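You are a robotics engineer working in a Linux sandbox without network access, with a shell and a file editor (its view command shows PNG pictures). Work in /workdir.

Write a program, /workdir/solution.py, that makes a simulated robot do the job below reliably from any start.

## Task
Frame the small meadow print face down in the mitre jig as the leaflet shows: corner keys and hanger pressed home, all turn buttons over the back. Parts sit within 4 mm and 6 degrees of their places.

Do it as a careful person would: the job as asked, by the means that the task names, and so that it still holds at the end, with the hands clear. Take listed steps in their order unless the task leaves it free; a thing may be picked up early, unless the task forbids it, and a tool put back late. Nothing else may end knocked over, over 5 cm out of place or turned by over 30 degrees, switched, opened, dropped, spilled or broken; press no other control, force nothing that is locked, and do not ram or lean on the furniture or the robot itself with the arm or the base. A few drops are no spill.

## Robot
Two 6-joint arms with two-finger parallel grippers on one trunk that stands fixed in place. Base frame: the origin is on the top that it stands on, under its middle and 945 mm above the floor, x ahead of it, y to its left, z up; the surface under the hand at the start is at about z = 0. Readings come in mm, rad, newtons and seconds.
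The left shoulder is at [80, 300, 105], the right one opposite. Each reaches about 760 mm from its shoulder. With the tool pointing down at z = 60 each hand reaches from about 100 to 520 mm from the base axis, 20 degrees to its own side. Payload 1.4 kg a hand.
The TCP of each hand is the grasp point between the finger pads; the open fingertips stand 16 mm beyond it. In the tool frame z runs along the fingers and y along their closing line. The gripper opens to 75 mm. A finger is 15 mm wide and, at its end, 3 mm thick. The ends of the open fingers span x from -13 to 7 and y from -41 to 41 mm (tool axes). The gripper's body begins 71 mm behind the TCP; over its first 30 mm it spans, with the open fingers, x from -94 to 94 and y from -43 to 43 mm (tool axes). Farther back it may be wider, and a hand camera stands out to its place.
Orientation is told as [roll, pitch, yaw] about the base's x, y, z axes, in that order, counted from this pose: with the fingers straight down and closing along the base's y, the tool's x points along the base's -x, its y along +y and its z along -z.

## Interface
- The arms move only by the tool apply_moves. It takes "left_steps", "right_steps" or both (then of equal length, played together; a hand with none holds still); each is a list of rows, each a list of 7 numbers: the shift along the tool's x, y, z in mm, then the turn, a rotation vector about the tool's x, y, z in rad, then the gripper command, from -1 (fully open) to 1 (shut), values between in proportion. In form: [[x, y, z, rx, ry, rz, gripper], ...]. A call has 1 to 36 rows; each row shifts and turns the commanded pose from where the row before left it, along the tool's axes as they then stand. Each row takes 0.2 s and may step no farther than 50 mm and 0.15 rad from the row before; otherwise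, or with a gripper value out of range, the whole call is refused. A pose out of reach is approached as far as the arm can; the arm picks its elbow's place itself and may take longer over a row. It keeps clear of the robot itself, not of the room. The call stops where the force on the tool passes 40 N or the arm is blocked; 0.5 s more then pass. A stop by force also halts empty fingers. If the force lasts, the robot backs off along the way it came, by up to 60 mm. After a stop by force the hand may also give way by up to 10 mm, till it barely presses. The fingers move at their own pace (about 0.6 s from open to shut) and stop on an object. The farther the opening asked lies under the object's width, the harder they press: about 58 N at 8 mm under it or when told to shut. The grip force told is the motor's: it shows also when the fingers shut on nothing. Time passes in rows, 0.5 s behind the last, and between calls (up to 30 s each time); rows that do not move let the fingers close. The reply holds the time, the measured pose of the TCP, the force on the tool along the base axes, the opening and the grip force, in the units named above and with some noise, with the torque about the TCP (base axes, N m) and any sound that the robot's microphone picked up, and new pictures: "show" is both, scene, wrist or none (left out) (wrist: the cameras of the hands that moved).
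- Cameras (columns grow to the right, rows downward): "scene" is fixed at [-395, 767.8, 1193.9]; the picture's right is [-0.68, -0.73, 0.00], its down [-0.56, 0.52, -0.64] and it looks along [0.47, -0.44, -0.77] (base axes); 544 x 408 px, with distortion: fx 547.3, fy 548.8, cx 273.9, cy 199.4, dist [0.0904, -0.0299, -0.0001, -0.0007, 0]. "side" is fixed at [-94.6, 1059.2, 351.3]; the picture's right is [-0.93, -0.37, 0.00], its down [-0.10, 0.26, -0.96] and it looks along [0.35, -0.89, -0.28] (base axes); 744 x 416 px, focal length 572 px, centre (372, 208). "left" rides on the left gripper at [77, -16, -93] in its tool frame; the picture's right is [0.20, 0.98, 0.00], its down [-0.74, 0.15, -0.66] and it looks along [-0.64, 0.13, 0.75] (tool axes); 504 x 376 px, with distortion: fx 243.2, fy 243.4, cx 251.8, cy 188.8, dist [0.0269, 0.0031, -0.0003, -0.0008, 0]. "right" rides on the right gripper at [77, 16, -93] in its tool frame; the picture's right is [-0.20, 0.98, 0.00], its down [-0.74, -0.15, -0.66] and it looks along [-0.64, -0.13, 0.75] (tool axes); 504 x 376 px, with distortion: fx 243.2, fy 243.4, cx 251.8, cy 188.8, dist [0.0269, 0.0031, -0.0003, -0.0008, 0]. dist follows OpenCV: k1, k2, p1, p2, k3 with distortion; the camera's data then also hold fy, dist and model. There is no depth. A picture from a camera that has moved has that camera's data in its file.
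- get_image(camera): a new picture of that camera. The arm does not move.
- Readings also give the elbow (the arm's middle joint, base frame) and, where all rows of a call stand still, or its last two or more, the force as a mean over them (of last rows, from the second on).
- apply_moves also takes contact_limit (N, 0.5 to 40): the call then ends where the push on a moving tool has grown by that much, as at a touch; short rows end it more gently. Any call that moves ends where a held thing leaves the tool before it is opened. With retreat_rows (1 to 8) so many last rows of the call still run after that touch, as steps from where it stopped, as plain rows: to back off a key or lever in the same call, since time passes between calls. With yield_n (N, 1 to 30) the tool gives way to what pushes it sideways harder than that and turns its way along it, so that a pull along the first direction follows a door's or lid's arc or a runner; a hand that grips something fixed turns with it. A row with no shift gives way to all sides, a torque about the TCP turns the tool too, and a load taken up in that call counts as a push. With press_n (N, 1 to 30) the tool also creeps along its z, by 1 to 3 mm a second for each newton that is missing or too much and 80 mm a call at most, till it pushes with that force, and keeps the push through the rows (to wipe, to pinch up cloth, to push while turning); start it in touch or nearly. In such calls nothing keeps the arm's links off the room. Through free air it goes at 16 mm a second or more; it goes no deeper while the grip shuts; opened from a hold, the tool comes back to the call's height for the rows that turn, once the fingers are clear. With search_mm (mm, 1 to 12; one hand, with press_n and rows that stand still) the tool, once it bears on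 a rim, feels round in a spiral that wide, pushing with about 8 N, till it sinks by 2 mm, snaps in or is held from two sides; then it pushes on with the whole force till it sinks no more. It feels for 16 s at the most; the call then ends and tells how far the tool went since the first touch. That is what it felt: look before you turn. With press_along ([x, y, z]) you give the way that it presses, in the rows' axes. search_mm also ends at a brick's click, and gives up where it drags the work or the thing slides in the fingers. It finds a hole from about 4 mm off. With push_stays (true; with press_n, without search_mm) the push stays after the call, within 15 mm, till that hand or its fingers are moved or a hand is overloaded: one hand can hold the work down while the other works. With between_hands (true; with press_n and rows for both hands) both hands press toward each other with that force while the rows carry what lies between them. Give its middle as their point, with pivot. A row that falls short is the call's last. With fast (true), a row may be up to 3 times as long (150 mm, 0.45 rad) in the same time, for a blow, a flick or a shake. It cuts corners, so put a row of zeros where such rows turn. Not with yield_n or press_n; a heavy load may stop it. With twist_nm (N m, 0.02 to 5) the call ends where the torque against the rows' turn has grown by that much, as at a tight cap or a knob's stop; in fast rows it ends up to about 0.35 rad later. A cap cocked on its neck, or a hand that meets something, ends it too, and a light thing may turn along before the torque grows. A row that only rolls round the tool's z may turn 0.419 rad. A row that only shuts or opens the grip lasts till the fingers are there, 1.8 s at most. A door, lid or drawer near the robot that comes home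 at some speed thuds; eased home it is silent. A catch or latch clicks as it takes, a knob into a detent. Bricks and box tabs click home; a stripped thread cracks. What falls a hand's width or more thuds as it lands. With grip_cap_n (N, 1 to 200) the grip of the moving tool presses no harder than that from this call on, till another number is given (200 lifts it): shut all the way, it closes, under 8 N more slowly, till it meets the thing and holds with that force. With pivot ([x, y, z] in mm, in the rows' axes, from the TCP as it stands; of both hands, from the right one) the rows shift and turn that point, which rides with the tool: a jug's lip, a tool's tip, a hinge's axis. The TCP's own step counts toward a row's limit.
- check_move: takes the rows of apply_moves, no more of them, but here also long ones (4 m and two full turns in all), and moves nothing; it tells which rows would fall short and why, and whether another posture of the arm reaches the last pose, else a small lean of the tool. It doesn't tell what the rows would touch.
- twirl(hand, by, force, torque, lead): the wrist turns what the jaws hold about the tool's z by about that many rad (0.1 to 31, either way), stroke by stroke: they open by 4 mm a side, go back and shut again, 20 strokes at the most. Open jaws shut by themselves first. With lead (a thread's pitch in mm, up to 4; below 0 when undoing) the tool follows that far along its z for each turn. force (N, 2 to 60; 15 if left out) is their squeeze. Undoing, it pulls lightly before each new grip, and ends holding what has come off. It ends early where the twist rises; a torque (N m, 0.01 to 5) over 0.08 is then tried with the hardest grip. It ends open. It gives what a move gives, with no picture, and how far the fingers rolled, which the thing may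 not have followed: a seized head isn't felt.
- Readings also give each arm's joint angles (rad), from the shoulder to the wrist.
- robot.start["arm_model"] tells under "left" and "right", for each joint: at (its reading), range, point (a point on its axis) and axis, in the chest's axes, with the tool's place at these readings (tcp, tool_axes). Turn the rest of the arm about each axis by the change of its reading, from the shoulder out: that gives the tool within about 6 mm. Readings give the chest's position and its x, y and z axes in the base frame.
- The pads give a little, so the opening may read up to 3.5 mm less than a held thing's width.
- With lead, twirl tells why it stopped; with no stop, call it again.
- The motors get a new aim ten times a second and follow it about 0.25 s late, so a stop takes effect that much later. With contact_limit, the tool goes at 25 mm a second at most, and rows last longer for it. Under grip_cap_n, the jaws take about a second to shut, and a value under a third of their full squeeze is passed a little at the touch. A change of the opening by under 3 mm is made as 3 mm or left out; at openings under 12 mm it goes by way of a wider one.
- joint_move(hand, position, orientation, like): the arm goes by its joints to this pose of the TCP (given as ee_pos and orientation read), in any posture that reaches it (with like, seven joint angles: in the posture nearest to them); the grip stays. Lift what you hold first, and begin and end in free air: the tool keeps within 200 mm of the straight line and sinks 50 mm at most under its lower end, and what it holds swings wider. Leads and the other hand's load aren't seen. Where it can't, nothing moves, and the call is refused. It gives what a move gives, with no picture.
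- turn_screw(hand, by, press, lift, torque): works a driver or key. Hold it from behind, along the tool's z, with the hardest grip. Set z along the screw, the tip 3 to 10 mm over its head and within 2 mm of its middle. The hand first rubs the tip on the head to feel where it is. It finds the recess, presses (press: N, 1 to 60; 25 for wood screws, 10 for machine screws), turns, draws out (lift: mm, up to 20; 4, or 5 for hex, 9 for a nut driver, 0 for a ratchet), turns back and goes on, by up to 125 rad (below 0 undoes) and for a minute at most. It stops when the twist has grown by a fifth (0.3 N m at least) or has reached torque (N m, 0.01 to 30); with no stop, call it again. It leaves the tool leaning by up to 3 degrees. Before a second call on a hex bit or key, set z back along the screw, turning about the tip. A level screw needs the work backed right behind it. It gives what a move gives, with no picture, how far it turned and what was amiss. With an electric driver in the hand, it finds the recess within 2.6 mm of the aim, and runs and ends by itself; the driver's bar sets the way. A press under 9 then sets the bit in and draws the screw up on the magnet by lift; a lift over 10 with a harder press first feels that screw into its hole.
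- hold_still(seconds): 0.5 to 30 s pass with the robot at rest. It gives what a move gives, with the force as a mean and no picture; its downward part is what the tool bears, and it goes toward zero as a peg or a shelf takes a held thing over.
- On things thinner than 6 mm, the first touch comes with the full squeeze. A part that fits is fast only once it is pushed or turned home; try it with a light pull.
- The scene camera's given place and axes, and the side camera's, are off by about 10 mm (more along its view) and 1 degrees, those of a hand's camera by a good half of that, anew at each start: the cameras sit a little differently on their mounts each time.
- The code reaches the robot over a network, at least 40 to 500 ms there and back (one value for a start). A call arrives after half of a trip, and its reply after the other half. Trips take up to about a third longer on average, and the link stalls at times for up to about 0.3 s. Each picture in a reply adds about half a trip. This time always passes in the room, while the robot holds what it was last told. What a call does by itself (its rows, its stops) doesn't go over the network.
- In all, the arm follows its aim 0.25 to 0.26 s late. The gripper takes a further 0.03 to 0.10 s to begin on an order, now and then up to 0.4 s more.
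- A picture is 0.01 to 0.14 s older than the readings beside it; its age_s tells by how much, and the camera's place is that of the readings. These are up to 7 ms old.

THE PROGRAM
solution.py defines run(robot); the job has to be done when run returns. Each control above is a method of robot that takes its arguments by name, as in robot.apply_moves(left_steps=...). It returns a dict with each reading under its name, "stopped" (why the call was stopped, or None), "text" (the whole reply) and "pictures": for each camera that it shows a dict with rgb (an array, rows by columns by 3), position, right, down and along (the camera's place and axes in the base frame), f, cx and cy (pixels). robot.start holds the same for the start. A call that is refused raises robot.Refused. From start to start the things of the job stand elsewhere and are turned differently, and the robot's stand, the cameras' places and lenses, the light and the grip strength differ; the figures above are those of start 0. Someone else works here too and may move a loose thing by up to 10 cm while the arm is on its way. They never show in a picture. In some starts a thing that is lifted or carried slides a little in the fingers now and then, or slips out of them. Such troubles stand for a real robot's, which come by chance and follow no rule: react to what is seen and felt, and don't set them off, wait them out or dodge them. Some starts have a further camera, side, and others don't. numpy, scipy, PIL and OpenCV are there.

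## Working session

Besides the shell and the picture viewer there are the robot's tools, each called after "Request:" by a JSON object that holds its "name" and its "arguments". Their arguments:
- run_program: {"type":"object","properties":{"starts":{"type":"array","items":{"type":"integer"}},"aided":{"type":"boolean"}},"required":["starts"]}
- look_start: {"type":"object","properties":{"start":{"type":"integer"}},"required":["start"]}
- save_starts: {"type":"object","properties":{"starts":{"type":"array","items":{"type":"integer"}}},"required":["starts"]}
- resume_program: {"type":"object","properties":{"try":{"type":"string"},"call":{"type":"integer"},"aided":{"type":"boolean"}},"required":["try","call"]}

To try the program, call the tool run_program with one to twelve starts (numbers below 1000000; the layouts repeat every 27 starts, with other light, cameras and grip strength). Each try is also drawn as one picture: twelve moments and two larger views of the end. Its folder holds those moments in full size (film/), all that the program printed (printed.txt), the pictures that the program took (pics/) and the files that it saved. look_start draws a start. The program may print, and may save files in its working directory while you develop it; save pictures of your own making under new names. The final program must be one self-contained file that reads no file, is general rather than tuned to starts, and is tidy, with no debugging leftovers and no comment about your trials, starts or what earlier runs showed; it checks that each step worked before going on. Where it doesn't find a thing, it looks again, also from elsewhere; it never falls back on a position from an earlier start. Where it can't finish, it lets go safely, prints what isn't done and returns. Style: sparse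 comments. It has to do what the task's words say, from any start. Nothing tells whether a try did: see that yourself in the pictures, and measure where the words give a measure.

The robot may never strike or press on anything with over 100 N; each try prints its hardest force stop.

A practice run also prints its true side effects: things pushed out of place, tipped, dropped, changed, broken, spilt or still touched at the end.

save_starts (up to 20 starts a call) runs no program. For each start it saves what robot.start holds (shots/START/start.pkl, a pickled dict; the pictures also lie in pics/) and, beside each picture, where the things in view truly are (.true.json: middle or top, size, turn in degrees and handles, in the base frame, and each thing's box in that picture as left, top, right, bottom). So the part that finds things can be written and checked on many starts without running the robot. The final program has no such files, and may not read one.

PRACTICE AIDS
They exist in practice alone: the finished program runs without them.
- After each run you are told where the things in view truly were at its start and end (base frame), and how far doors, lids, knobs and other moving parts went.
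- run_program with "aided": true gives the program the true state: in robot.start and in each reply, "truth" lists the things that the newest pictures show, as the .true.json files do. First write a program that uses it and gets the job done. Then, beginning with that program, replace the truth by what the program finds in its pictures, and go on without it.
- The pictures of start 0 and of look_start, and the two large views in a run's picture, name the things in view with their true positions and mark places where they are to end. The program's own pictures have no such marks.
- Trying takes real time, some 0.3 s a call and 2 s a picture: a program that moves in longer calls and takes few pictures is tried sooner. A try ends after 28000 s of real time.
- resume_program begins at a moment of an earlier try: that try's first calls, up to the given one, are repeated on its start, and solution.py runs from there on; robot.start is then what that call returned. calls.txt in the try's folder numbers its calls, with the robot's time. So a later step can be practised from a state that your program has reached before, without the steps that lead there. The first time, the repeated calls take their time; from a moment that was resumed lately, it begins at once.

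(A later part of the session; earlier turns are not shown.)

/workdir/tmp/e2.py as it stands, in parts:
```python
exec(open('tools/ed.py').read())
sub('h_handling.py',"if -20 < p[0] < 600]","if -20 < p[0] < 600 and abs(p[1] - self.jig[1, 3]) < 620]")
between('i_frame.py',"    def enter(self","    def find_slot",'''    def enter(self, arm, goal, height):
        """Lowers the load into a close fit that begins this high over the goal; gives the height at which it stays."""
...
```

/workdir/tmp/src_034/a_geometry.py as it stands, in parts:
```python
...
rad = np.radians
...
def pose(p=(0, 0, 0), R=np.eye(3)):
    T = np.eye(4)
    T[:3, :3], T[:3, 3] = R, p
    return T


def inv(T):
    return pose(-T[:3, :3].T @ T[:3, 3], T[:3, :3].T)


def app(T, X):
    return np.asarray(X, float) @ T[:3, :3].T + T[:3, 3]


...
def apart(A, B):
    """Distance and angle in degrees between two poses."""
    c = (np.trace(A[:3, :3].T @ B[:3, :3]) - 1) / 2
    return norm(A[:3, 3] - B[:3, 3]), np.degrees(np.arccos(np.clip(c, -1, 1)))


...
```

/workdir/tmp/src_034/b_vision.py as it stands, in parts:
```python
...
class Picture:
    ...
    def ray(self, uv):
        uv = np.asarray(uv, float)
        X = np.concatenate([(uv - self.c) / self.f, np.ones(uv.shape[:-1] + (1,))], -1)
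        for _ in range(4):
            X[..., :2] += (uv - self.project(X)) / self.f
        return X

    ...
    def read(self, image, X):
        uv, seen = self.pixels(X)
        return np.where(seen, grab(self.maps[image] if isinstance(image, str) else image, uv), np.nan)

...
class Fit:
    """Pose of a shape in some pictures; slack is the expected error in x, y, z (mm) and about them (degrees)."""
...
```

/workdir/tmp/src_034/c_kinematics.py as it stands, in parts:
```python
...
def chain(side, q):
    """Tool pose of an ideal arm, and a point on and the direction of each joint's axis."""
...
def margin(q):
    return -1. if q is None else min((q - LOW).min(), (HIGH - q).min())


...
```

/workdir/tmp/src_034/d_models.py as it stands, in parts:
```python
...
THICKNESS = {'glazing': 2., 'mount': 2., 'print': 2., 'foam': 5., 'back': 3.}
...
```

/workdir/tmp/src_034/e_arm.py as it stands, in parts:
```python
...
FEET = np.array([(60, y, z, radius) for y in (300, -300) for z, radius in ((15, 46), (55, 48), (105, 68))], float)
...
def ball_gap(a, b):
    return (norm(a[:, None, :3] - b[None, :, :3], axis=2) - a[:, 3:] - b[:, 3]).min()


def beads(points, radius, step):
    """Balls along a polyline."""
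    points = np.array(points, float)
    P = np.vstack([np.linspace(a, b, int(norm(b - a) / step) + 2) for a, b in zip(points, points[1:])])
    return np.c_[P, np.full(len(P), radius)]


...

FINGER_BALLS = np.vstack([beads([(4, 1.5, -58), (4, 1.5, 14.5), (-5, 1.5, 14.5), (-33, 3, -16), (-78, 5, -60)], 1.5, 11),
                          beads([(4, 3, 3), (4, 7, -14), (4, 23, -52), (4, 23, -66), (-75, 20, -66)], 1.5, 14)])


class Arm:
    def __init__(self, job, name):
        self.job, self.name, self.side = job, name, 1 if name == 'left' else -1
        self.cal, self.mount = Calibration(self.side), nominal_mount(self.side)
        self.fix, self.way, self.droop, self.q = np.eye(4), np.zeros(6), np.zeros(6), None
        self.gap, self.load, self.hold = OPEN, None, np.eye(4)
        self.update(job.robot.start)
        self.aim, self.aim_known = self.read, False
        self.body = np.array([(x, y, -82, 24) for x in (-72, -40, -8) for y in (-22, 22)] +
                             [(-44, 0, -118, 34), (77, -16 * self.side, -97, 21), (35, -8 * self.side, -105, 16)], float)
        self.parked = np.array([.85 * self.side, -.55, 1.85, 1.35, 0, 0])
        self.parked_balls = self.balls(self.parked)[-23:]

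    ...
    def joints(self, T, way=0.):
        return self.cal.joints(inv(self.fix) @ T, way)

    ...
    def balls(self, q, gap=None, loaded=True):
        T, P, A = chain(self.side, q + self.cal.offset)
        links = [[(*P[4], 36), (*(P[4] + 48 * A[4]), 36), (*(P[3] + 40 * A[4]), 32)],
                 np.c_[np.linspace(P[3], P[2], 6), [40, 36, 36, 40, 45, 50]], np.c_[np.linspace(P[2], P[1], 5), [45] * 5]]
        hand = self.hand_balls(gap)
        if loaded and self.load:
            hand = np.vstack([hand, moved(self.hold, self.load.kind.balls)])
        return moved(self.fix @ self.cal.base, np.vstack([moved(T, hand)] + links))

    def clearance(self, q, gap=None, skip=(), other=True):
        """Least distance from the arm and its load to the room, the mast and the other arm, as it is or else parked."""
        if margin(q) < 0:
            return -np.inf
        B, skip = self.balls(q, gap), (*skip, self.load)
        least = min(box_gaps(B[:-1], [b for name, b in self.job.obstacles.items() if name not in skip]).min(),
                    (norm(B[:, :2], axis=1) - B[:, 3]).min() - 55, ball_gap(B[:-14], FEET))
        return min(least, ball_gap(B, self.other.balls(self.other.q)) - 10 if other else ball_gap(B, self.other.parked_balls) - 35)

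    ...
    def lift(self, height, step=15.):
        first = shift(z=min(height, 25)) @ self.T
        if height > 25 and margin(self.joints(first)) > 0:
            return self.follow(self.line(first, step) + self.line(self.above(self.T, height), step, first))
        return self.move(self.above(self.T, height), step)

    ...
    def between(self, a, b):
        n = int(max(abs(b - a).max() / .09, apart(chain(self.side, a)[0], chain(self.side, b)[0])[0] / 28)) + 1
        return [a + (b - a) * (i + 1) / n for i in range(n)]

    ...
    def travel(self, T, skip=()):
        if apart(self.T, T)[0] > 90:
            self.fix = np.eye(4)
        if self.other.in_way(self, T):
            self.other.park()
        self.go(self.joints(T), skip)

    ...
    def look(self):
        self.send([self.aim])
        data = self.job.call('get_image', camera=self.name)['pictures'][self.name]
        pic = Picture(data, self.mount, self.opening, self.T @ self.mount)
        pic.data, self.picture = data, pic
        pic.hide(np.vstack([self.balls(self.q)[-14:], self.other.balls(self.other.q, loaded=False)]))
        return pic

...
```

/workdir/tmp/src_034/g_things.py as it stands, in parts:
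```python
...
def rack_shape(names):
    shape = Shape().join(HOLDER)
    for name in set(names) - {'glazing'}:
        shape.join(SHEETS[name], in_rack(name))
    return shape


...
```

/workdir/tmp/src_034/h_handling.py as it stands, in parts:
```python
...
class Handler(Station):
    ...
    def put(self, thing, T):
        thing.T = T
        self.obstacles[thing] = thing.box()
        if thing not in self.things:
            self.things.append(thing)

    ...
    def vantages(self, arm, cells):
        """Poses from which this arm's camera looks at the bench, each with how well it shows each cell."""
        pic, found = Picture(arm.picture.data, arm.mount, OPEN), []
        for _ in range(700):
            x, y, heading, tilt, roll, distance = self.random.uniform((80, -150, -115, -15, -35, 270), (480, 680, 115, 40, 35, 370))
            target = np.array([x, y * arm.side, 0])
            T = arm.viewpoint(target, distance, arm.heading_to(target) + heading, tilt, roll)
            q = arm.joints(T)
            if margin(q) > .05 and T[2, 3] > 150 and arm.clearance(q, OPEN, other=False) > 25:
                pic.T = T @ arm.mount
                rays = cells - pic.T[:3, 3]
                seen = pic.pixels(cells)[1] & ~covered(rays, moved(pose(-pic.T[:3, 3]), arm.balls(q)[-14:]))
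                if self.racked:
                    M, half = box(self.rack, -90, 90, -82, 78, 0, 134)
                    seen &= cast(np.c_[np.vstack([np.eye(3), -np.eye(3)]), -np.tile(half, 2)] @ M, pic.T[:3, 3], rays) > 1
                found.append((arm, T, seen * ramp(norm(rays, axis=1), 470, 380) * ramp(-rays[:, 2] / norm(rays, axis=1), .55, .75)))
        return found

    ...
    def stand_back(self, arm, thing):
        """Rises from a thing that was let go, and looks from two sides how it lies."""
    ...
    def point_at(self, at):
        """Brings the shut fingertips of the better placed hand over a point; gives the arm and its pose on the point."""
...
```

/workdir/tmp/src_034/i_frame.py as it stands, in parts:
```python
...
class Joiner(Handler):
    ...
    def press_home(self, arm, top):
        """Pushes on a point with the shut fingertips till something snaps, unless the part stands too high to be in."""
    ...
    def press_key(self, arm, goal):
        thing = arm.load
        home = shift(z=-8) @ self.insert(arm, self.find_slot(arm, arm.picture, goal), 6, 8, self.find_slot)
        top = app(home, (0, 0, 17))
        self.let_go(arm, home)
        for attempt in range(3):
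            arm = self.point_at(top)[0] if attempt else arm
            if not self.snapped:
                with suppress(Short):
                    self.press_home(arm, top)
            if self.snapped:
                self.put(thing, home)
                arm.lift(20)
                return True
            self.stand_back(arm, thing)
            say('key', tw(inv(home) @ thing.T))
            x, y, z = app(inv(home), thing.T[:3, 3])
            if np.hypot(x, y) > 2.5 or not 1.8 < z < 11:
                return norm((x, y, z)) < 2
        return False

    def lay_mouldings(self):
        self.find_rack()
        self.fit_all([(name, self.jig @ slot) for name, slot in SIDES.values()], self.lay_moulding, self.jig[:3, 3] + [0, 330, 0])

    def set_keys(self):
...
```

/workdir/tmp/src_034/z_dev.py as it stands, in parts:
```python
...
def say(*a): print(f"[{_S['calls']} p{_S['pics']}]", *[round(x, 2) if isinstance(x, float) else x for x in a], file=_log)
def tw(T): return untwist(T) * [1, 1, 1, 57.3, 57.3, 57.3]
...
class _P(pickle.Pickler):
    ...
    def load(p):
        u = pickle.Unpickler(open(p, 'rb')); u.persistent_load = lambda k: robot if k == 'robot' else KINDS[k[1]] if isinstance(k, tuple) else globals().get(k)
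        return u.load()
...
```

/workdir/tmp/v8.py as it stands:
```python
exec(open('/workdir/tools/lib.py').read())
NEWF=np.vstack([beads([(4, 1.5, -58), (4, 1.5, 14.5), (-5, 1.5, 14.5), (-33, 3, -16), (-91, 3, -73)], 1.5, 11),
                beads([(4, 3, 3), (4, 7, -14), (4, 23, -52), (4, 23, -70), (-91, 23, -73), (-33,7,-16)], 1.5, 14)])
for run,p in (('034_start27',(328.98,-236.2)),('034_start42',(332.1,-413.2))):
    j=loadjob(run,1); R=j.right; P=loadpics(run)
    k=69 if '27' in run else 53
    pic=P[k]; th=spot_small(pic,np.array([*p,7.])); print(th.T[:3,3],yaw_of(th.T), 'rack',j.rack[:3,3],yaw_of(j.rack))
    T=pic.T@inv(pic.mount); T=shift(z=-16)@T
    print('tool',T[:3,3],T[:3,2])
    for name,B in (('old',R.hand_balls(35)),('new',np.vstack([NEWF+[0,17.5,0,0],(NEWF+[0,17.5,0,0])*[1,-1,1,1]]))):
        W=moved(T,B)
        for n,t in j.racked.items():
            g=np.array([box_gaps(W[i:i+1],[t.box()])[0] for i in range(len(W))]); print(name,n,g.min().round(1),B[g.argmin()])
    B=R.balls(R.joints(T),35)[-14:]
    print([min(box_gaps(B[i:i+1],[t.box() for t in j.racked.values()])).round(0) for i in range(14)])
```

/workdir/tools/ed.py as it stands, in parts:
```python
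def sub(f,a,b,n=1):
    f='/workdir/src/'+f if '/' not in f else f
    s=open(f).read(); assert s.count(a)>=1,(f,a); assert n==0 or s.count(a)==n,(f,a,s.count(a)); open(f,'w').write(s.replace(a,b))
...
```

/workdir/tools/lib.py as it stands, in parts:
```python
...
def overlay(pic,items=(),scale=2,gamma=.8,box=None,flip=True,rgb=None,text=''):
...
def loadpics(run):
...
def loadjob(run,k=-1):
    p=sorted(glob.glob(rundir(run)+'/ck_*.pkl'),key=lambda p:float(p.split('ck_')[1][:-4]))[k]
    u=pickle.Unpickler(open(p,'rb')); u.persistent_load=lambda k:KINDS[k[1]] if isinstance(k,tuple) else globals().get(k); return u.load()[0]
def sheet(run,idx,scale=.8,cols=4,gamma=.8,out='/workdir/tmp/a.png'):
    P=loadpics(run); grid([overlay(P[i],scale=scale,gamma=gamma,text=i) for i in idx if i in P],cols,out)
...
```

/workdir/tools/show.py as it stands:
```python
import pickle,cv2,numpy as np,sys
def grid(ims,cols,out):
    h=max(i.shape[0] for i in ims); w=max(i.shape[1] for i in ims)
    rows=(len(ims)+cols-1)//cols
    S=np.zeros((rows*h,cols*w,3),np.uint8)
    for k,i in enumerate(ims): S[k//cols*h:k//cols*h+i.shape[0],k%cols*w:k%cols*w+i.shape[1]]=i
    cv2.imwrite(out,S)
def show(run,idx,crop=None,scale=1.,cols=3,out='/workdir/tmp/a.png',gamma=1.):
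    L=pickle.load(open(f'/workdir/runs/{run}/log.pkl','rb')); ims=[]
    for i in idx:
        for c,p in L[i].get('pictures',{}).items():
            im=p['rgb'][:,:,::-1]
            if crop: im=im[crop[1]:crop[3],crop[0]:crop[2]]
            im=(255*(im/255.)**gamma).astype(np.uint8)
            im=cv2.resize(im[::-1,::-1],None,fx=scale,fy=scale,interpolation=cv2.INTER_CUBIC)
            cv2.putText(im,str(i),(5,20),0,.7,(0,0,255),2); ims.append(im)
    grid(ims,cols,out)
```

View /workdir/tmp/a.png

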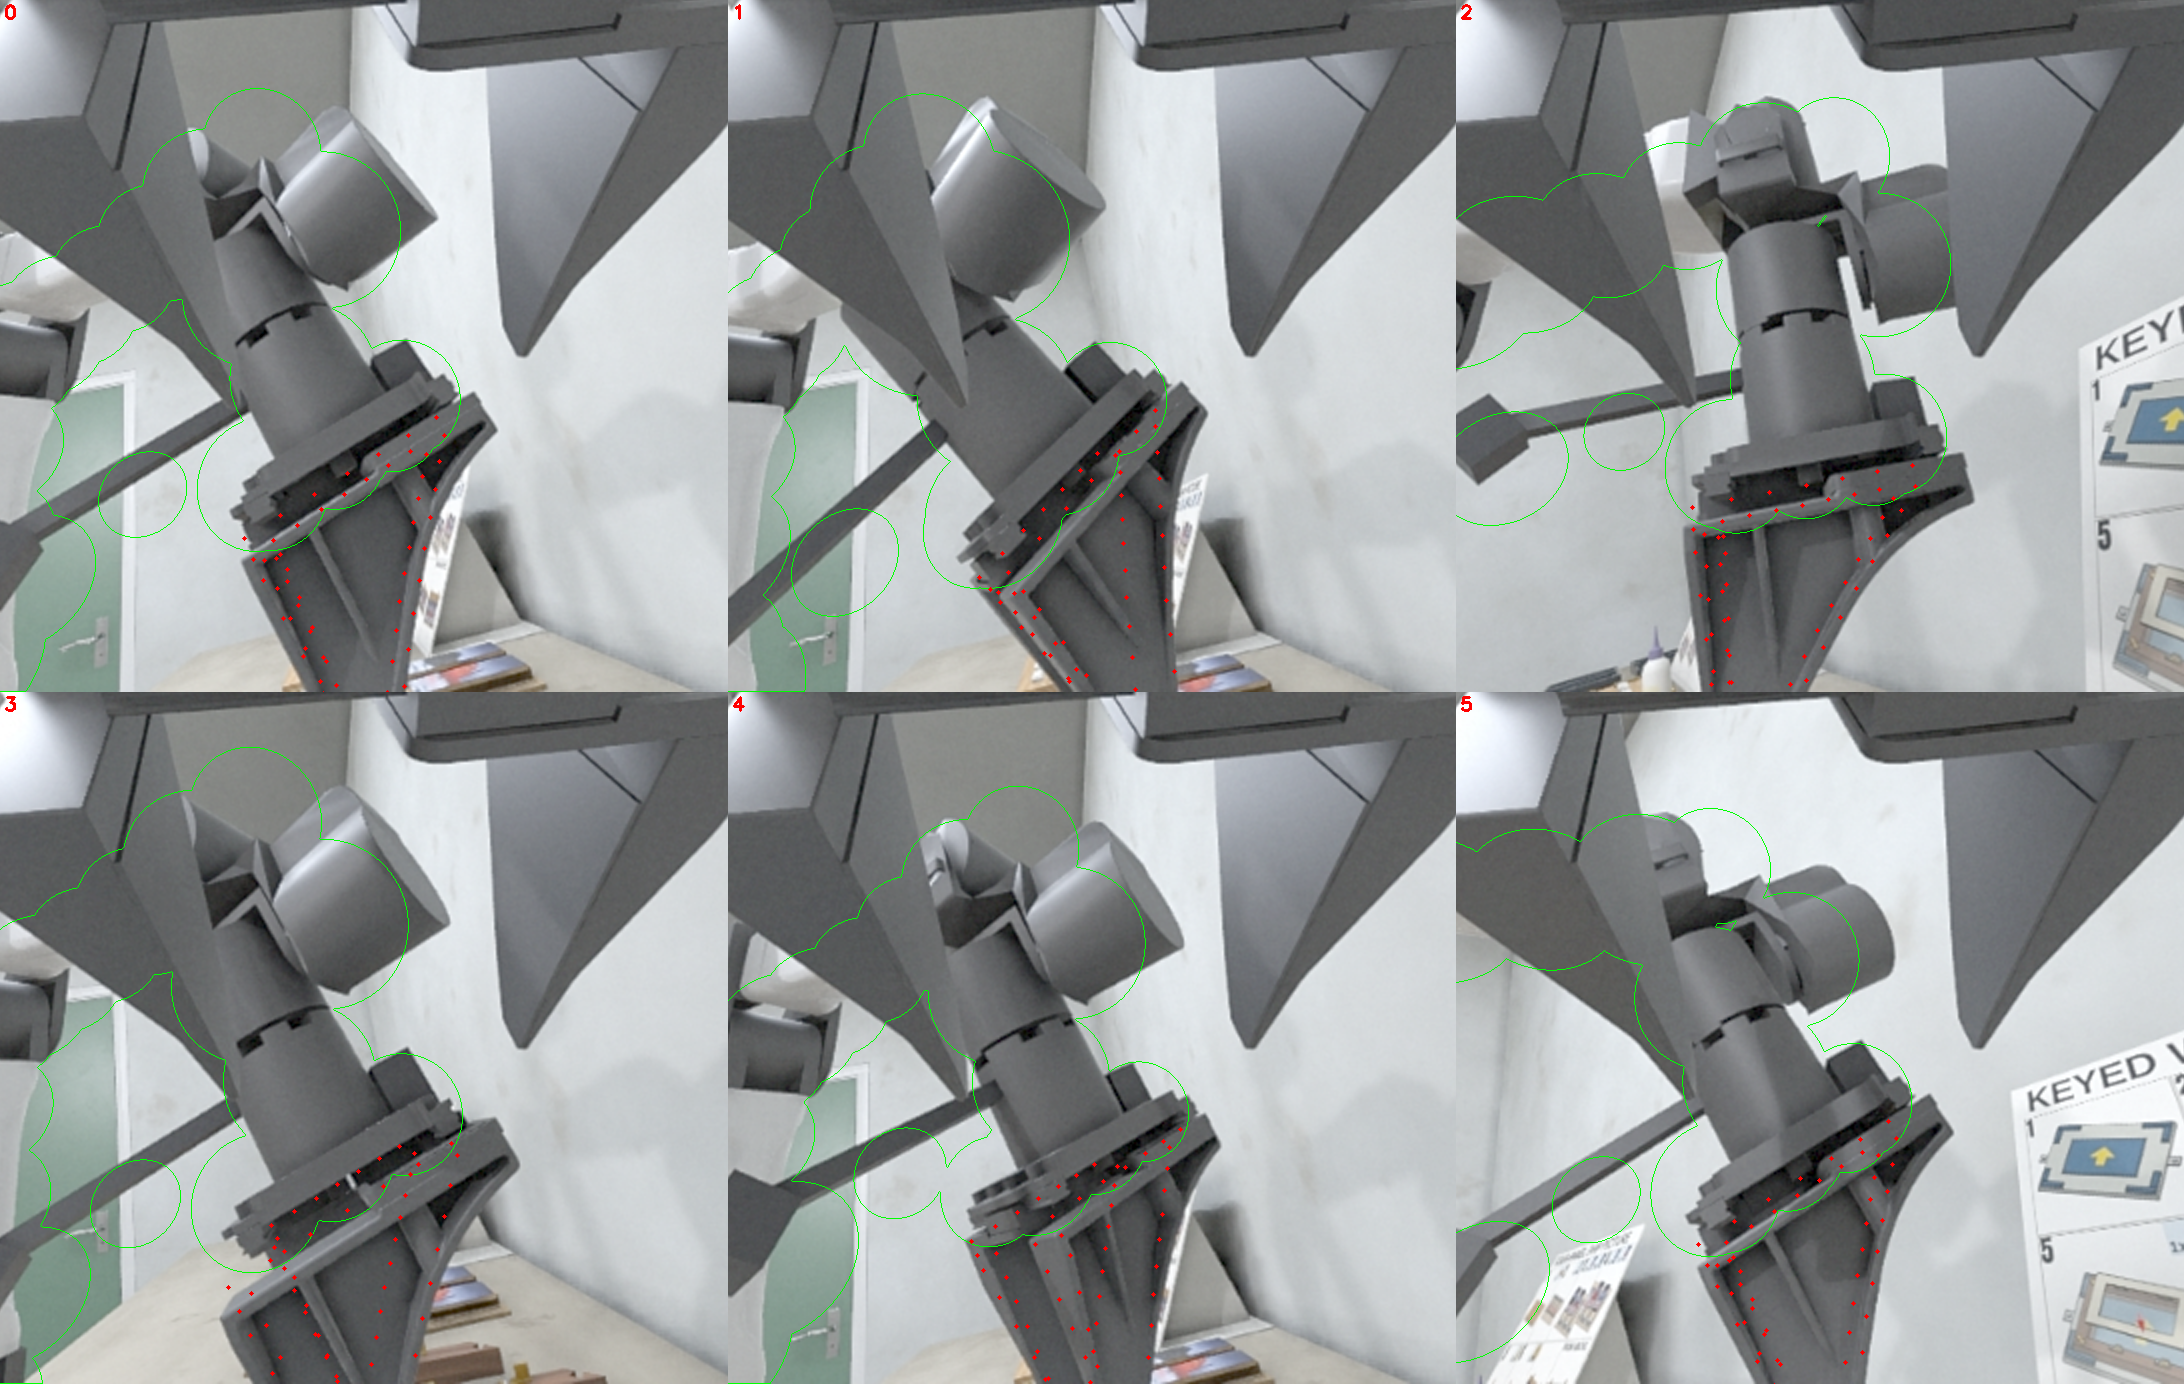

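```bash
cd /workdir && cat > tmp/v10.py <<'E'
exec(open('/workdir/tools/lib.py').read())
P=loadpics('036_start42'); H=pickle.load(open('runs/036_start42/hand.pkl','rb'))
def back(k,u,v,y,frame=None):
    n,T,op,q,B=H[k]; p=P[n]; u-=728*(k%3); v-=692*(k//3)
    uv=np.array([(1008-1-(u+140)+.5)/2-.5,(752-1-(v+60)+.5)/2-.5])
    if frame is not None: T=frame(T,q)
    C=inv(T)@p.T; d=C[:3,:3]@p.ray(uv); o=C[:3,3]; return (o+d*(y-o[1])/d[1]).round(0)
for name,k,u,v,y in (('front low',2,1973,500,-41),('front top',2,1965,455,-41),('rear',2,1684,530,-41),('curve',2,1900,548,-33),('curve',2,1855,600,-27),('curve',2,1832,660,-22),
  ('front low',0,497,430,-41),('front top',0,473,393,-41),('rear',0,242,560,-41),('curve',0,440,500,-33),('curve',0,420,580,-27),('front low',3,520,1163,-61),('front top',3,497,1120,-61),('rear',3,220,1318,-61),
  ('cam',2,1490,395,-16),('cam',2,1530,438,-16),('cam',2,1480,485,-16),('bracket',2,1700,378,-4),('bracket',2,1600,405,-10),('knob',2,1912,378,0)):
    print(name,back(k,u,v,y))
def wrist(T,q):
    _,Pp,A=chain(1,q+j.left.cal.offset); B=j.left.cal.base; R=np.stack([A[4],A[3],np.cross(A[4],A[3])],1); return B@pose(Pp[4],R)
j=loadjob('034_start42',0)
for k,u,v,y in ((0,437,217,0),(0,335,108,0),(0,348,290,0),(0,280,180,0),(3,450,922,0),(3,345,787,0),(4,1183,943,0),(4,1100,823,0),(1,1105,205,0),(1,988,97,0)): print('motor',back(k,u,v,y,wrist))
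E
python tmp/v10.py
```

```text
front low [-93. -41. -53.]
front top [-95. -41. -68.]
rear [  6. -41. -62.]
curve [-65. -33. -43.]
curve [-47. -27. -30.]
curve [-36. -22. -15.]
front low [-92. -41. -53.]
front top [-93. -41. -69.]
rear [  6. -41. -63.]
curve [-62. -33. -44.]
curve [-42. -27. -26.]
front low [-92. -61. -53.]
front top [-93. -61. -68.]
rear [  8. -61. -62.]
cam [  86.  -16. -129.]
cam [  69.  -16. -108.]
cam [ 85. -16. -94.]
bracket [   2.   -4. -127.]
bracket [  44.  -10. -119.]
knob [ -96.    0. -111.]
motor [ 93.   0. -37.]
motor [86.  0. 54.]
motor [ 44.   0. -34.]
motor [41.  0. 48.]
motor [ 95.   0. -34.]
motor [86.  0. 49.]
motor [ 97.   0. -34.]
motor [87.  0. 50.]
motor [ 98.   0. -42.]
motor [86.  0. 61.]
```

```bash
cd /workdir && cat > tmp/e1.py <<'E'
exec(open('/workdir/tools/ed.py').read())
between('e_arm.py','FINGER_BALLS = ','class Arm:','''FINGER_BALLS = np.vstack([
    beads([(4, 1.5, -58), (4, 1.5, 14.5), (-5, 1.5, 14.5), (-35, 2, -14), (-62, 2, -39), (-92, 2, -53), (-92, 2, -68)], 1.5, 11),
    beads([(4, 3, 3), (4, 7, -14), (4, 23, -52), (4, 23, -66), (-92, 23, -66), (-92, 23, -53), (-62, 16, -39), (-35, 7, -14)], 1.5, 14)])
LINKS = slice(-14, None)


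''')
between('e_arm.py','        self.body = ','        self.parked = ','''        self.body = np.array([(x, y, -82, 24) for x in (-72, -40, -8) for y in (-22, 22)] +
                             [(-44, 0, -118, 34), (80, -16 * self.side, -107, 25), (30, -8 * self.side, -120, 18)], float)
''')
sub('e_arm.py',"self.parked_balls = self.balls(self.parked)[-23:]","self.parked_balls = np.array([ball for ball in self.balls(self.parked) if ball[3] > 2])")
sub('e_arm.py',"[(*P[4], 36), (*(P[4] + 48 * A[4]), 36), (*(P[3] + 40 * A[4]), 32)]","[(*P[4], 36), (*(P[4] + 62 * A[4]), 44), (*((P[3] + P[4]) / 2 + 58 * A[4]), 34)]")
sub('e_arm.py',"ball_gap(B[:-14], FEET)","ball_gap(B[:LINKS.start], FEET)")
sub('e_arm.py',"self.balls(self.q)[-14:]","self.balls(self.q)[LINKS]")
sub('h_handling.py',"arm.balls(q)[-14:]","arm.balls(q)[LINKS]")
sub('e_arm.py','''        if apart(self.T, T)[0] > 90:
            self.fix = np.eye(4)
''','''        if apart(self.T, T)[0] > 90 and margin(self.cal.joints(T)) > 0:
            self.fix = np.eye(4)
''')
between('i_frame.py','        for attempt in range(3):\n            arm = self.point_at','    def lay_mouldings','''        for attempt in range(3):
            if not self.snapped:
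                if attempt or arm.T[2, 2] > -np.cos(rad(15)):
                    arm.lift(20)
                    arm = self.point_at(top)[0]
                with suppress(Short):
                    self.press_home(arm, top)
            if self.snapped:
                self.put(thing, home)
                arm.lift(20)
                return True
            self.stand_back(arm, thing)
            say('key', tw(inv(home) @ thing.T))
            x, y, z = app(inv(home), thing.T[:3, 3])
            if np.hypot(x, y) > 6 or z > 11:
                return False
            top = app(home, (x / 2, y / 2, 17))
        return z < 1.8

''')
E
python tmp/e1.py; python tmp/v8.py | grep -E "old (mount|print)"; sed -i 's/R.hand_balls(35)/Arm(Framer(Fake(0)),"right").hand_balls(35)/; 1a exec(open("/workdir/tools/fake.py").read())' tmp/v8.py;  python tmp/v8.py | grep -E "old (mount|print)"
(python tmp/t_plan.py 0 1 2 3 4 5 6 7 8 9 10 11 12 > tmp/p1.txt 2>&1 & python tmp/t_plan.py 13 14 15 16 17 18 19 20 21 23 24 25 26 > tmp/p2.txt 2>&1; wait); cat tmp/p1.txt tmp/p2.txt
```

```text
old mount 3.2 [-92.  -40.5 -53.    1.5]
old print 53.8 [-92.   40.5 -53.    1.5]
old mount 66.9 [-92.  -40.5 -53.    1.5]
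old print -0.6 [-92.   40.5 -66.    1.5]
old mount 3.2 [-92.  -40.5 -53.    1.5]
old print 53.8 [-92.   40.5 -53.    1.5]
old mount 66.9 [-92.  -40.5 -53.    1.5]
old print -0.6 [-92.   40.5 -66.    1.5]
0 115.0 [2, 2, 4, 1] L(7 s)LLL LRlLR 15 16 16 18 19 R
1 -85.0 [2, 2, 4, 1] l(11 s)RRLlR RRRR 15 9 18 14 9 R
2 -85.0 [2, 2, 4, 1] R(6 s)lRLlR RLRrR 15 11 17 16 10 R
3 115.0 [2, 2, 4, 1] L(6 s)LLL LRrLrL 17 17 20 20 20 rL
4 -85.0 [2, 2, 4, 1] l(12 s)RLLL RRrRrR 17 15 20 19 18 R
5 -85.0 [2, 2, 4, 1] R(6 s)lRLL RRRrR 16 15 20 19 18 R
6 -85.0 [2, 2, 3, 1] l(11 s)RRLlR RRR 18 18 21 21 20 R
7 115.0 [2, 2, 4, 1] LLLlL LRrLrR 11 13 13 14 16 R
8 -85.0 [2, 2, 3, 1] l(12 s)RRLlR RLrR 17 17 21 20 19 rR
9 -85.0 [2, 2, 4, 1] l(12 s)RRLlR RRRR 15 15 19 18 18 R
10 115.0 [2, 2, 3, 0] LLlLlL LRrL 15 16 18 18 19
11 115.0 [2, 2, 4, 1] LLLlL rLRrLrL 19 19 21 22 22 R
12 115.0 [2, 2, 4, 1] LLLlL LRrLrL 15 15 14 18 18 R
13 -85.0 [2, 2, 4, 1] l(11 s)RRLlR RRrRrR 17 16 20 20 18 rR
14 115.0 [2, 2, 4, 1] LLLlL LRrLrR 16 17 18 20 20 R
15 -85.0 [2, 2, 4, 1] l(11 s)RRLlR RRRrR 15 11 18 14 10 R
16 115.0 [2, 2, 4, 1] LLLlL LRLR 15 16 18 18 19 R
17 -85.0 [2, 2, 4, 1] l(11 s)RRlRlR RRRrR 18 17 21 20 20 R
18 115.0 [2, 2, 4, 1] LLLlL LRLrR 18 19 20 22 22 R
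19 -85.0 [2, 2, 4, 1] l(10 s)RRLL RRRrR 17 15 21 20 17 R
20 -85.0 [2, 2, 4, 1] l(11 s)RLLlR RRRR 15 11 15 16 14 R
21 -85.0 [2, 2, 3, 1] l(10 s)RRlRlR RRR 15 13 18 16 14 rR
23 115.0 [2, 2, 4, 1] LLLlL LRrLR 13 15 13 18 18 R
24 -85.0 [2, 2, 4, 1] l(11 s)RRLlR RRRrR 18 17 21 20 20 R
25 -85.0 [2, 2, 4, 1] RRLlR RRrRrR 15 15 18 18 18 R
26 115.0 [2, 2, 4, 1] LLLlL rLRrLR 14 17 14 18 20 L
```

```bash
cd /workdir && for s in 1 37 41; do echo == $s; grep -E "draw|bare|dragged|rubbed|post |edge|ramp" runs/034_start$s/log.txt | cut -c1-170 | head -34; done
```

```text
== 1
[396 p65] draw glazing 10 [4, 5, 10, 11, 12, 17, 18, 19, 24, 25, 26, 27]
[432 p69] edge [-63.03  63.96] [-86.82 -88.26] [8.71 8.63] [0.4 1.4 1.2]
[434 p69] ramp 19.41 [-0.31  1.51 -0.04  0.28  0.06 -0.28] [27.76 71.15 27.67 27.97 48.23 47.02]
[438 p70] bare 3 40 [0.02 0.06 0.06 0.55 0.61 0.68]
[438 p70] draw mount 5 [5, 12, 18, 19, 25, 26, 27]
[483 p74] edge [-62.43  64.57] [-87.37 -88.39] [10.67 10.56] [-1.   1.9  1.1]
[485 p74] ramp 20.61 [ 0.36  2.3   1.05 -0.01  0.23 -0.3 ] [26.33 71.12 25.82 26.68 48.06 45.01]
[489 p75] bare 3 40 [0.03 0.07 0.09 0.47 0.59 0.61]
[489 p75] draw print 23 [3, 4, 5, 6, 10, 11, 12, 13, 17, 18, 19, 20, 23, 24, 25, 26, 27]
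[533 p79] edge [-62.86  64.14] [-87.73 -88.53] [12.04 12.26] [-1.   0.2  1.5]
[535 p79] ramp 17.69 [ 0.21  0.03 -0.57  0.49  0.11  0.14] [27.47 73.49 27.74 27.39 50.84 47.4 ]
[539 p80] bare 2 42 [0.09 0.14 0.22 0.77 0.84 0.9 ]
[539 p80] draw foam 17 [4, 5, 6, 11, 12, 13, 17, 18, 19, 20, 24, 25, 26, 27]
[584 p84] edge [-63.16  63.83] [-86.3  -87.11] [14.19 14.29] [-0.5  0.5  0.2]
[586 p84] ramp 18.87 [ 0.49  1.32 -0.78  0.18  0.25 -0.07] [27.51 73.11 27.97 27.56 50.27 47.42]
[590 p85] bare 3 41 [0.03 0.09 0.13 0.69 0.79 0.86]
[590 p85] draw back 6 [6, 13, 19, 20, 26, 27]
[638 p89] edge [-62.77  64.23] [-89.56 -89.45] [19.56 19.33] [ 2.4 -0.3 -1.8]
[640 p89] ramp 17.62 [-0.23  0.96  0.43  0.52 -0.16 -0.43] [28.7  73.78 27.03 28.83 51.25 46.84]
[644 p90] post 1.0 32 [-0.67 -2.88  0.    0.    0.    0.  ]
[651 p91] dragged [-2.11 -1.71  6.12 -0.8   0.42  0.36] [-1.6  5.2  2.8]
[652 p91] rubbed [-5.57 -5.63  7.09  0.59 -0.95  0.24] [ 2.8 -2.9  4. ]
[657 p92] post 0.94 30 [-1.02 -2.7   0.    0.    0.    0.  ]
[664 p93] dragged [-4.12 -4.39  6.64 -0.54  0.83  0.02] [-2.   5.9  1.1]
[665 p93] rubbed [-12.36  -6.37   8.72   0.84  -1.82   0.21] [ 2.7 -3.   3.5]
[670 p94] post 0.94 30 [-0.4  -2.26  0.    0.    0.    0.  ]
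[799 p110] post 1.0 32 [-0.43 -1.3   0.    0.    0.    0.  ]
[803 p111] post 1.0 32 [ 0.69 -0.47  0.    0.    0.    0.  ]
== 37
[446 p69] draw glazing 23 [4, 5, 10, 11, 12, 17, 18, 19, 23, 24, 25, 26, 27]
[499 p73] edge [-65.18  61.77] [-85.82 -89.26] [8.52 9.16] [ 3.   1.1 -1.4]
[517 p75] edge [-62.15  64.82] [-86.25 -88.7 ] [8.62 7.8 ] [-0.1  0.3 -1. ]
[519 p75] ramp 16.11 [ 0.27 -1.22 -2.29  0.32 -0.34  0.12] [35.59 73.47 30.62 35.44 50.67 50.12]
[523 p76] bare 1 43 [0.09 0.62 1.   1.   1.   1.  ]
[523 p76] draw mount 23 [3, 4, 5, 10, 11, 12, 17, 18, 19, 23, 24, 25, 26]
[570 p80] edge [-62.47  64.5 ] [-86.35 -88.6 ] [11.67 10.36] [1.1 0.7 0. ]
[572 p80] ramp 16.65 [ 2.65  0.38 -1.32  0.43  0.22  0.16] [26.6  74.11 28.21 26.55 51.2  47.58]
[576 p81] bare 0 44 [0.6  0.75 0.89 0.93 1.   1.  ]
[576 p81] draw print 17 [4, 5, 6, 11, 12, 13, 17, 18, 19, 20, 24, 25, 26, 27]
[618 p85] edge [-63.05  63.93] [-86.52 -88.8 ] [13. 13.] [ 1.6  1.8 -1.9]
[620 p85] ramp 17.93 [ 0.47 -1.41 -2.38  0.4  -0.09  0.13] [26.51 72.9  30.57 26.45 50.08 50.04]
[624 p86] bare 0 45 [0.53 0.54 0.62 0.76 0.87 1.  ]
[624 p86] draw foam 23 [3, 4, 5, 6, 10, 11, 12, 13, 17, 18, 19, 20, 23, 24, 25, 26, 27]
[668 p90] edge [-62.55  64.43] [-85.82 -88.02] [13.96 13.94] [-2.5  0.7  0.7]
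[670 p90] ramp 17.62 [-0.58 -1.04 -1.6   0.02 -0.21  0.33] [28.1  73.42 29.97 27.92 50.4  49.2 ]
[674 p91] bare 0 45 [0.49 0.5  0.74 0.82 0.9  0.93]
[674 p91] draw back 23 [3, 4, 5, 6, 10, 11, 12, 13, 17, 18, 19, 20, 23, 24, 25, 26, 27]
[724 p95] edge [-63.87  63.07] [-84.84 -88.56] [18.46 17.53] [-1.3 -0.5  0.6]
[726 p95] ramp 18.48 [ 1.05 -1.51 -1.23  0.35 -0.31 -0.5 ] [29.01 71.98 30.06 29.01 49.24 49.63]
[730 p96] post 0.88 28 [-1.5  -3.16  0.    0.    0.    0.  ]
[737 p97] dragged [-2.88 -3.11  5.92 -1.29 -0.24 -0.15] [-0.9  3.6  3.3]
[738 p97] rubbed [-1.88 -7.16  6.05  0.71  0.14  0.16] [ 3.3 -1.3  4.9]
[743 p98] post 0.94 30 [-2.39 -2.9   0.    0.    0.    0.  ]
[750 p99] dragged [-5.03 -6.91  5.96 -0.6   0.   -0.15] [-2.6  4.5  2.6]
[751 p99] rubbed [ -3.39 -11.31   6.26   1.3    0.03   0.16] [ 3.7 -0.7  4.7]
[756 p100] post 1.0 32 [-1.04 -1.49  0.    0.    0.    0.  ]
[860 p115] post 1.0 32 [-0.82  0.03  0.    0.    0.    0.  ]
[865 p116] post 1.0 32 [0.14 0.57 0.   0.   0.   0.  ]
== 41
[451 p67] draw glazing 16 [3, 4, 5, 9, 10, 11, 12, 16, 17, 18, 19, 23, 24, 25, 26, 27]
[502 p71] edge [-62.14  64.83] [-85.2 -88.1] [8.98 8.64] [ 1.9  2.4 -2. ]
[520 p73] edge [-63.35  63.61] [-87.04 -90.12] [7.7  7.14] [-0.4  0.9 -2.3]
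[522 p73] ramp 18.93 [ 0.27 -0.87 -2.48  0.   -0.08 -0.49] [29.07 71.51 30.7  29.24 48.61 50.09]
[526 p74] bare 0 45 [0.49 0.53 0.93 0.94 0.94 0.96]
[526 p74] draw mount 16 [2, 3, 4, 5, 9, 10, 11, 12, 16, 17, 18, 19, 23, 24, 25, 26]
[571 p78] edge [-62.13  64.85] [-86.81 -88.69] [11.66 11.99] [0.6 1.5 0.1]
[573 p78] ramp 19.42 [ 0.59 -1.27 -0.12  0.49 -0.06 -0.31] [27.63 70.14 28.64 27.93 47.33 48.13]
[577 p79] bare 0 44 [0.32 0.52 0.63 0.67 0.88 0.88]
[577 p79] draw print 16 [3, 4, 5, 6, 10, 11, 12, 13, 16, 17, 18, 19, 20, 23, 24, 25, 26, 27]
[624 p83] edge [-62.47  64.53] [-89.38 -89.53] [10.41 11.34] [-1.4 -0.1  1. ]
[626 p83] ramp 3.9 [ 2.44  0.79 -0.95  0.17  0.73  0.24] [23.24 83.84 27.98 23.13 60.97 47.38]
[630 p84] bare 25 19 [0. 0. 0. 0. 0. 0.]
[637 p85] dragged [ 0.11 -2.04 -7.42 -1.33  0.43 -0.02] [ 1.8  1.2 15.1]
[638 p85] rubbed [ 0.58 -2.52 -7.26 -0.73  0.1   0.17] [ 3.4 -0.9 13.6]
[643 p86] bare 19 20 [0. 0. 0. 0. 0. 0.]
[650 p87] dragged [-2.92 -3.63 -7.11 -2.54 -0.91  0.08] [-2.6  3.9 12.9]
[651 p87] rubbed [ -2.99 -14.39   1.65   2.3   -0.15  -0.23] [-0.3 -1.7  5.5]
[656 p88] bare 10 27 [0. 0. 0. 0. 0. 0.]
[663 p89] dragged [-10.61 -15.88  10.38  -0.54  -0.47  -0.31] [-1.2  1.8  0.6]
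[664 p89] rubbed [-7.05 -4.09 11.82 -0.32 -0.17 -0.34] [ 5.4 -1.3  1.9]
[669 p90] bare 0 43 [0.68 0.72 1.   1.   1.   1.  ]
[669 p90] draw foam 16 [2, 3, 4, 5, 6, 9, 10, 11, 12, 13, 16, 17, 18, 19, 20, 23, 24, 25, 26, 27]
[718 p94] edge [-62.01  64.99] [-87.77 -88.68] [14.44 14.09] [-1.5 -0.3  1.1]
[720 p94] ramp 35.64 [ 1.86 -3.07 -2.67  0.79 -0.35  0.11] [26.29 57.37 32.27 26.23 34.49 51.67]
[724 p95] bare 0 45 [0.18 0.26 0.31 0.38 0.5  0.5 ]
[724 p95] draw back 16 [2, 3, 4, 5, 6, 9, 10, 11, 12, 13, 16, 17, 18, 19, 20, 23, 24, 25, 26, 27]
[765 p99] edge [-63.67  63.32] [-85.96 -87.4 ] [19.48 19.34] [-0.1  0.9 -0.9]
[767 p99] ramp 37.28 [ 1.85 -1.07 -2.4   0.58  0.45 -0.04] [26.22 58.2  31.01 26.34 35.3  50.39]
[771 p100] post 0.84 27 [-0.59 -3.21  0.    0.    0.    0.  ]
[778 p101] dragged [-1.22 -3.22  5.54 -1.4   0.66  0.21] [-1.9  4.1  4. ]
[779 p101] rubbed [-1.5  -7.    5.69  0.29  0.39  0.28] [ 6.8 -2.1  4.4]
[784 p102] post 1.0 32 [-1.43 -3.02  0.    0.    0.    0.  ]
[791 p103] dragged [-4.49 -4.45  5.78 -1.5  -0.03 -0.19] [-1.9  4.3  3.1]
```

```bash
cd /workdir && awk '/draw print/,/draw back/' runs/034_start41/log.txt | grep -v settled | cut -c1-150; rm tmp/a.png; python - <<'E'
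exec(open('/workdir/tools/lib.py').read())
sheet('034_start41',[81,82,83,84,86,88,90,92],scale=1,cols=4)
E
```

```text
[577 p79] draw print 16 [3, 4, 5, 6, 10, 11, 12, 13, 16, 17, 18, 19, 20, 23, 24, 25, 26, 27]
[580 p80] racked 0.77 96 [ 0.    0.03  4.78 -0.62  1.96  0.  ]
[585 p80] grip 1.1 [ 0.17  0.77  1.53 -0.31  0.22  0.08]
[587 p80] handover [np.float64(55.2), np.float64(55.3), np.float64(55.3)]
[596 p80] taken 1.1 1.1 [ 0.8  -0.74 -0.16  0.54  0.48  0.23] [-0.5 -0.6  0.9] [2.9 0.9 1.4]
[599 p80] CHECKPOINT handed print t 935.2
[605 p81] anchor 0.83 131 [ 0.73 -0.66 -0.08 -0.    0.01  0.02]
[605 p81] sheet 0.66 122 [ 1.2  -5.26  0.53  0.15  0.13  0.33]
[608 p82] anchor 0.88 150 [-0.14  0.03 -0.2  -0.03  0.02  0.01]
[608 p82] sheet 0.72 137 [ 0.1  -8.39  0.09  0.2  -0.01  0.07]
[624 p83] anchor 0.82 145 [ 0.05 -0.03  0.07 -0.03  0.02 -0.01]
[624 p83] sheet 0.76 97 [ 0.44 -2.58 -0.11 -0.18 -0.15  0.21]
[624 p83] edge [-62.47  64.53] [-89.38 -89.53] [10.41 11.34] [-1.4 -0.1  1. ]
[626 p83] ramp 3.9 [ 2.44  0.79 -0.95  0.17  0.73  0.24] [23.24 83.84 27.98 23.13 60.97 47.38]
[630 p84] anchor 0.87 155 [ 0.36  0.03 -0.03 -0.03  0.02  0.02]
[630 p84] bare 25 19 [0. 0. 0. 0. 0. 0.]
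[634 p85] anchor 1.0 26 [ 0.48 -0.21  0.06  0.01  0.   -0.02]
[637 p85] dragged [ 0.11 -2.04 -7.42 -1.33  0.43 -0.02] [ 1.8  1.2 15.1]
[638 p85] rubbed [ 0.58 -2.52 -7.26 -0.73  0.1   0.17] [ 3.4 -0.9 13.6]
[643 p86] anchor 0.97 92 [-0.19 -0.08  0.06 -0.05 -0.05 -0.01]
[643 p86] bare 19 20 [0. 0. 0. 0. 0. 0.]
[647 p87] anchor 1.0 26 [ 0.77 -0.63 -0.    0.    0.   -0.04]
[650 p87] dragged [-2.92 -3.63 -7.11 -2.54 -0.91  0.08] [-2.6  3.9 12.9]
[651 p87] rubbed [ -2.99 -14.39   1.65   2.3   -0.15  -0.23] [-0.3 -1.7  5.5]
[656 p88] anchor 0.99 128 [-0.86  0.24  0.    0.01  0.01  0.12]
[656 p88] bare 10 27 [0. 0. 0. 0. 0. 0.]
[660 p89] anchor 1.0 25 [ 0.62 -0.54  0.    0.    0.   -0.01]
[663 p89] dragged [-10.61 -15.88  10.38  -0.54  -0.47  -0.31] [-1.2  1.8  0.6]
[664 p89] rubbed [-7.05 -4.09 11.82 -0.32 -0.17 -0.34] [ 5.4 -1.3  1.9]
[669 p90] anchor 0.79 84 [-0.53 -0.06  0.04 -0.03  0.02  0.05]
[669 p90] bare 0 43 [0.68 0.72 1.   1.   1.   1.  ]
[669 p90] draw foam 16 [2, 3, 4, 5, 6, 9, 10, 11, 12, 13, 16, 17, 18, 19, 20, 23, 24, 25, 26, 27]
[672 p91] racked 0.65 80 [-0.02  0.08  3.97 -0.6   0.95 -0.  ]
[677 p91] grip 3.4 [-0.41  0.62 -0.4  -0.    0.   -0.15]
[679 p91] handover [np.float64(55.3), np.float64(55.3), np.float64(55.3)]
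[688 p91] taken 3.8 3.4 [-0.03  0.24  0.56 -0.1  -0.06  0.03] [0.9 1.6 0.6] [3.4 0.7 1. ]
[691 p91] CHECKPOINT handed foam t 1113.3
[698 p92] anchor 0.93 161 [ 0.77 -0.54 -0.14  0.    0.    0.06]
[698 p92] sheet 0.97 153 [-3.02 16.52  0.04 -0.79 -0.17 -0.57]
[701 p93] anchor 0.9 165 [ 0.09  0.06 -0.09 -0.01  0.01 -0.02]
[701 p93] sheet 0.96 173 [-0.34 -0.43  0.54  0.11  0.05  0.04]
[718 p94] anchor 0.92 172 [-0.12  0.01  0.14 -0.02  0.01 -0.  ]
[718 p94] sheet 0.94 125 [-0.   -0.41  0.02  0.22  0.   -0.04]
[718 p94] edge [-62.01  64.99] [-87.77 -88.68] [14.44 14.09] [-1.5 -0.3  1.1]
[720 p94] ramp 35.64 [ 1.86 -3.07 -2.67  0.79 -0.35  0.11] [26.29 57.37 32.27 26.23 34.49 51.67]
[724 p95] anchor 0.93 176 [-0.18  0.16 -0.09 -0.02  0.02 -0.  ]
[724 p95] bare 0 45 [0.18 0.26 0.31 0.38 0.5  0.5 ]
[724 p95] draw back 16 [2, 3, 4, 5, 6, 9, 10, 11, 12, 13, 16, 17, 18, 19, 20, 23, 24, 25, 26, 27]
```

View /workdir/tmp/a.png

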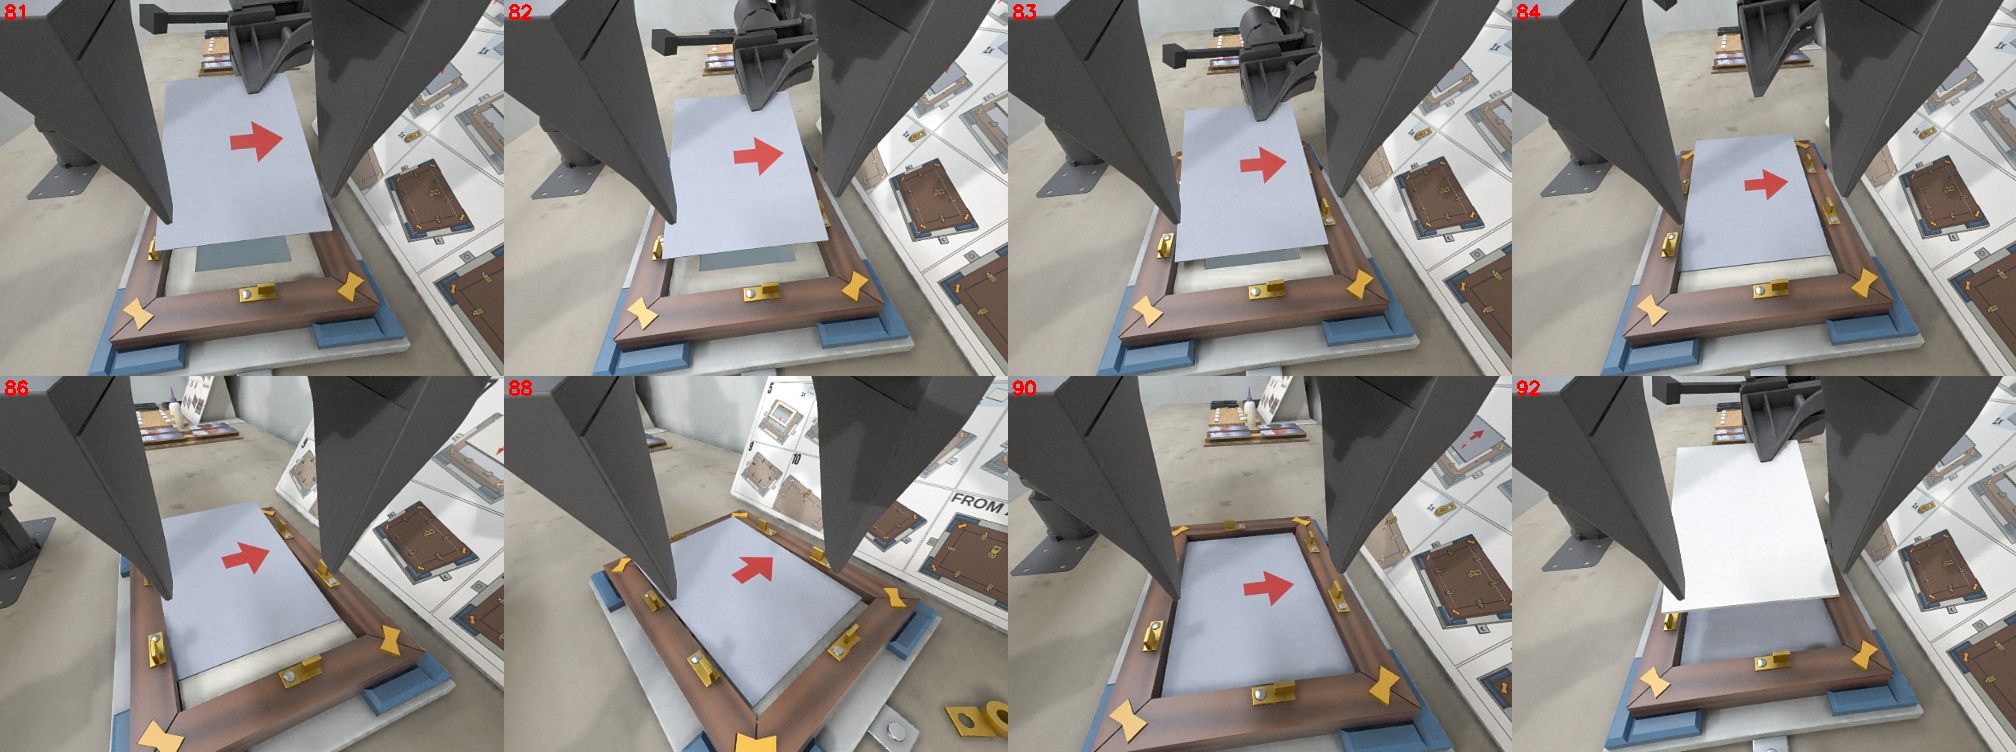

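```bash
cd /workdir && grep -n "CHECKPOINT" runs/034_start41/log.txt; cat > tmp/v9.py <<'E'
exec(open('/workdir/tools/lib.py').read())
ims=[]
run='034_start41'
j=loadjob(run,2); P=loadpics(run)
names=list(THICKNESS)
for n,k in enumerate((68,75,80,91,96)):
    S=rack_shape(names[n:]); ims.append(overlay(P[k],[(S,j.rack)],scale=1.3,gamma=.7,text=k))
    f=Fit([P[k]],S,j.rack,[20,10,2,.4,.4,5],(25,16,10,6,3,2)); print(k,f.share,f.count,tw(inv(j.rack)@f.T))
    if k==80: ex=overlay(P[k],[(S,f.T)],scale=1.3,gamma=.7,text='fit')
grid(ims+[ex],3,'tmp/a.png')
E
rm tmp/a.png; python tmp/v9.py
```

```text
2:[70 p19] CHECKPOINT calibrate t 127.8
65:[233 p41] CHECKPOINT lay_mouldings t 394.7
170:[451 p67] CHECKPOINT set_keys t 696.9
176:[474 p68] CHECKPOINT handed glazing t 738.3
205:[547 p75] CHECKPOINT handed mount t 843.0
225:[599 p80] CHECKPOINT handed print t 935.2
260:[691 p91] CHECKPOINT handed foam t 1113.3
280:[748 p96] CHECKPOINT handed back t 1205.8
305:[798 p104] CHECKPOINT lay_sheets t 1308.3
342:[885 p116] CHECKPOINT turn_buttons t 1449.1
400:[1017 p126] CHECKPOINT mount_hanger t 1638.2
68 0.25476190476190474 289 [ 1.92  0.48 -2.48 -0.65  0.31 -0.32]
75 0.42978723404255315 355 [-0.05  0.02  0.4  -0.25 -0.17  0.14]
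80 0.43333333333333335 147 [-9.22 -2.48 -1.71 -0.03  0.08 -4.1 ]
91 0.49624060150375937 132 [-9.99 -0.27 -1.41  0.57 -0.04 -3.55]
96 0.8292682926829268 136 [-4.08 -3.81 -0.59 -0.38  0.   -1.29]
```

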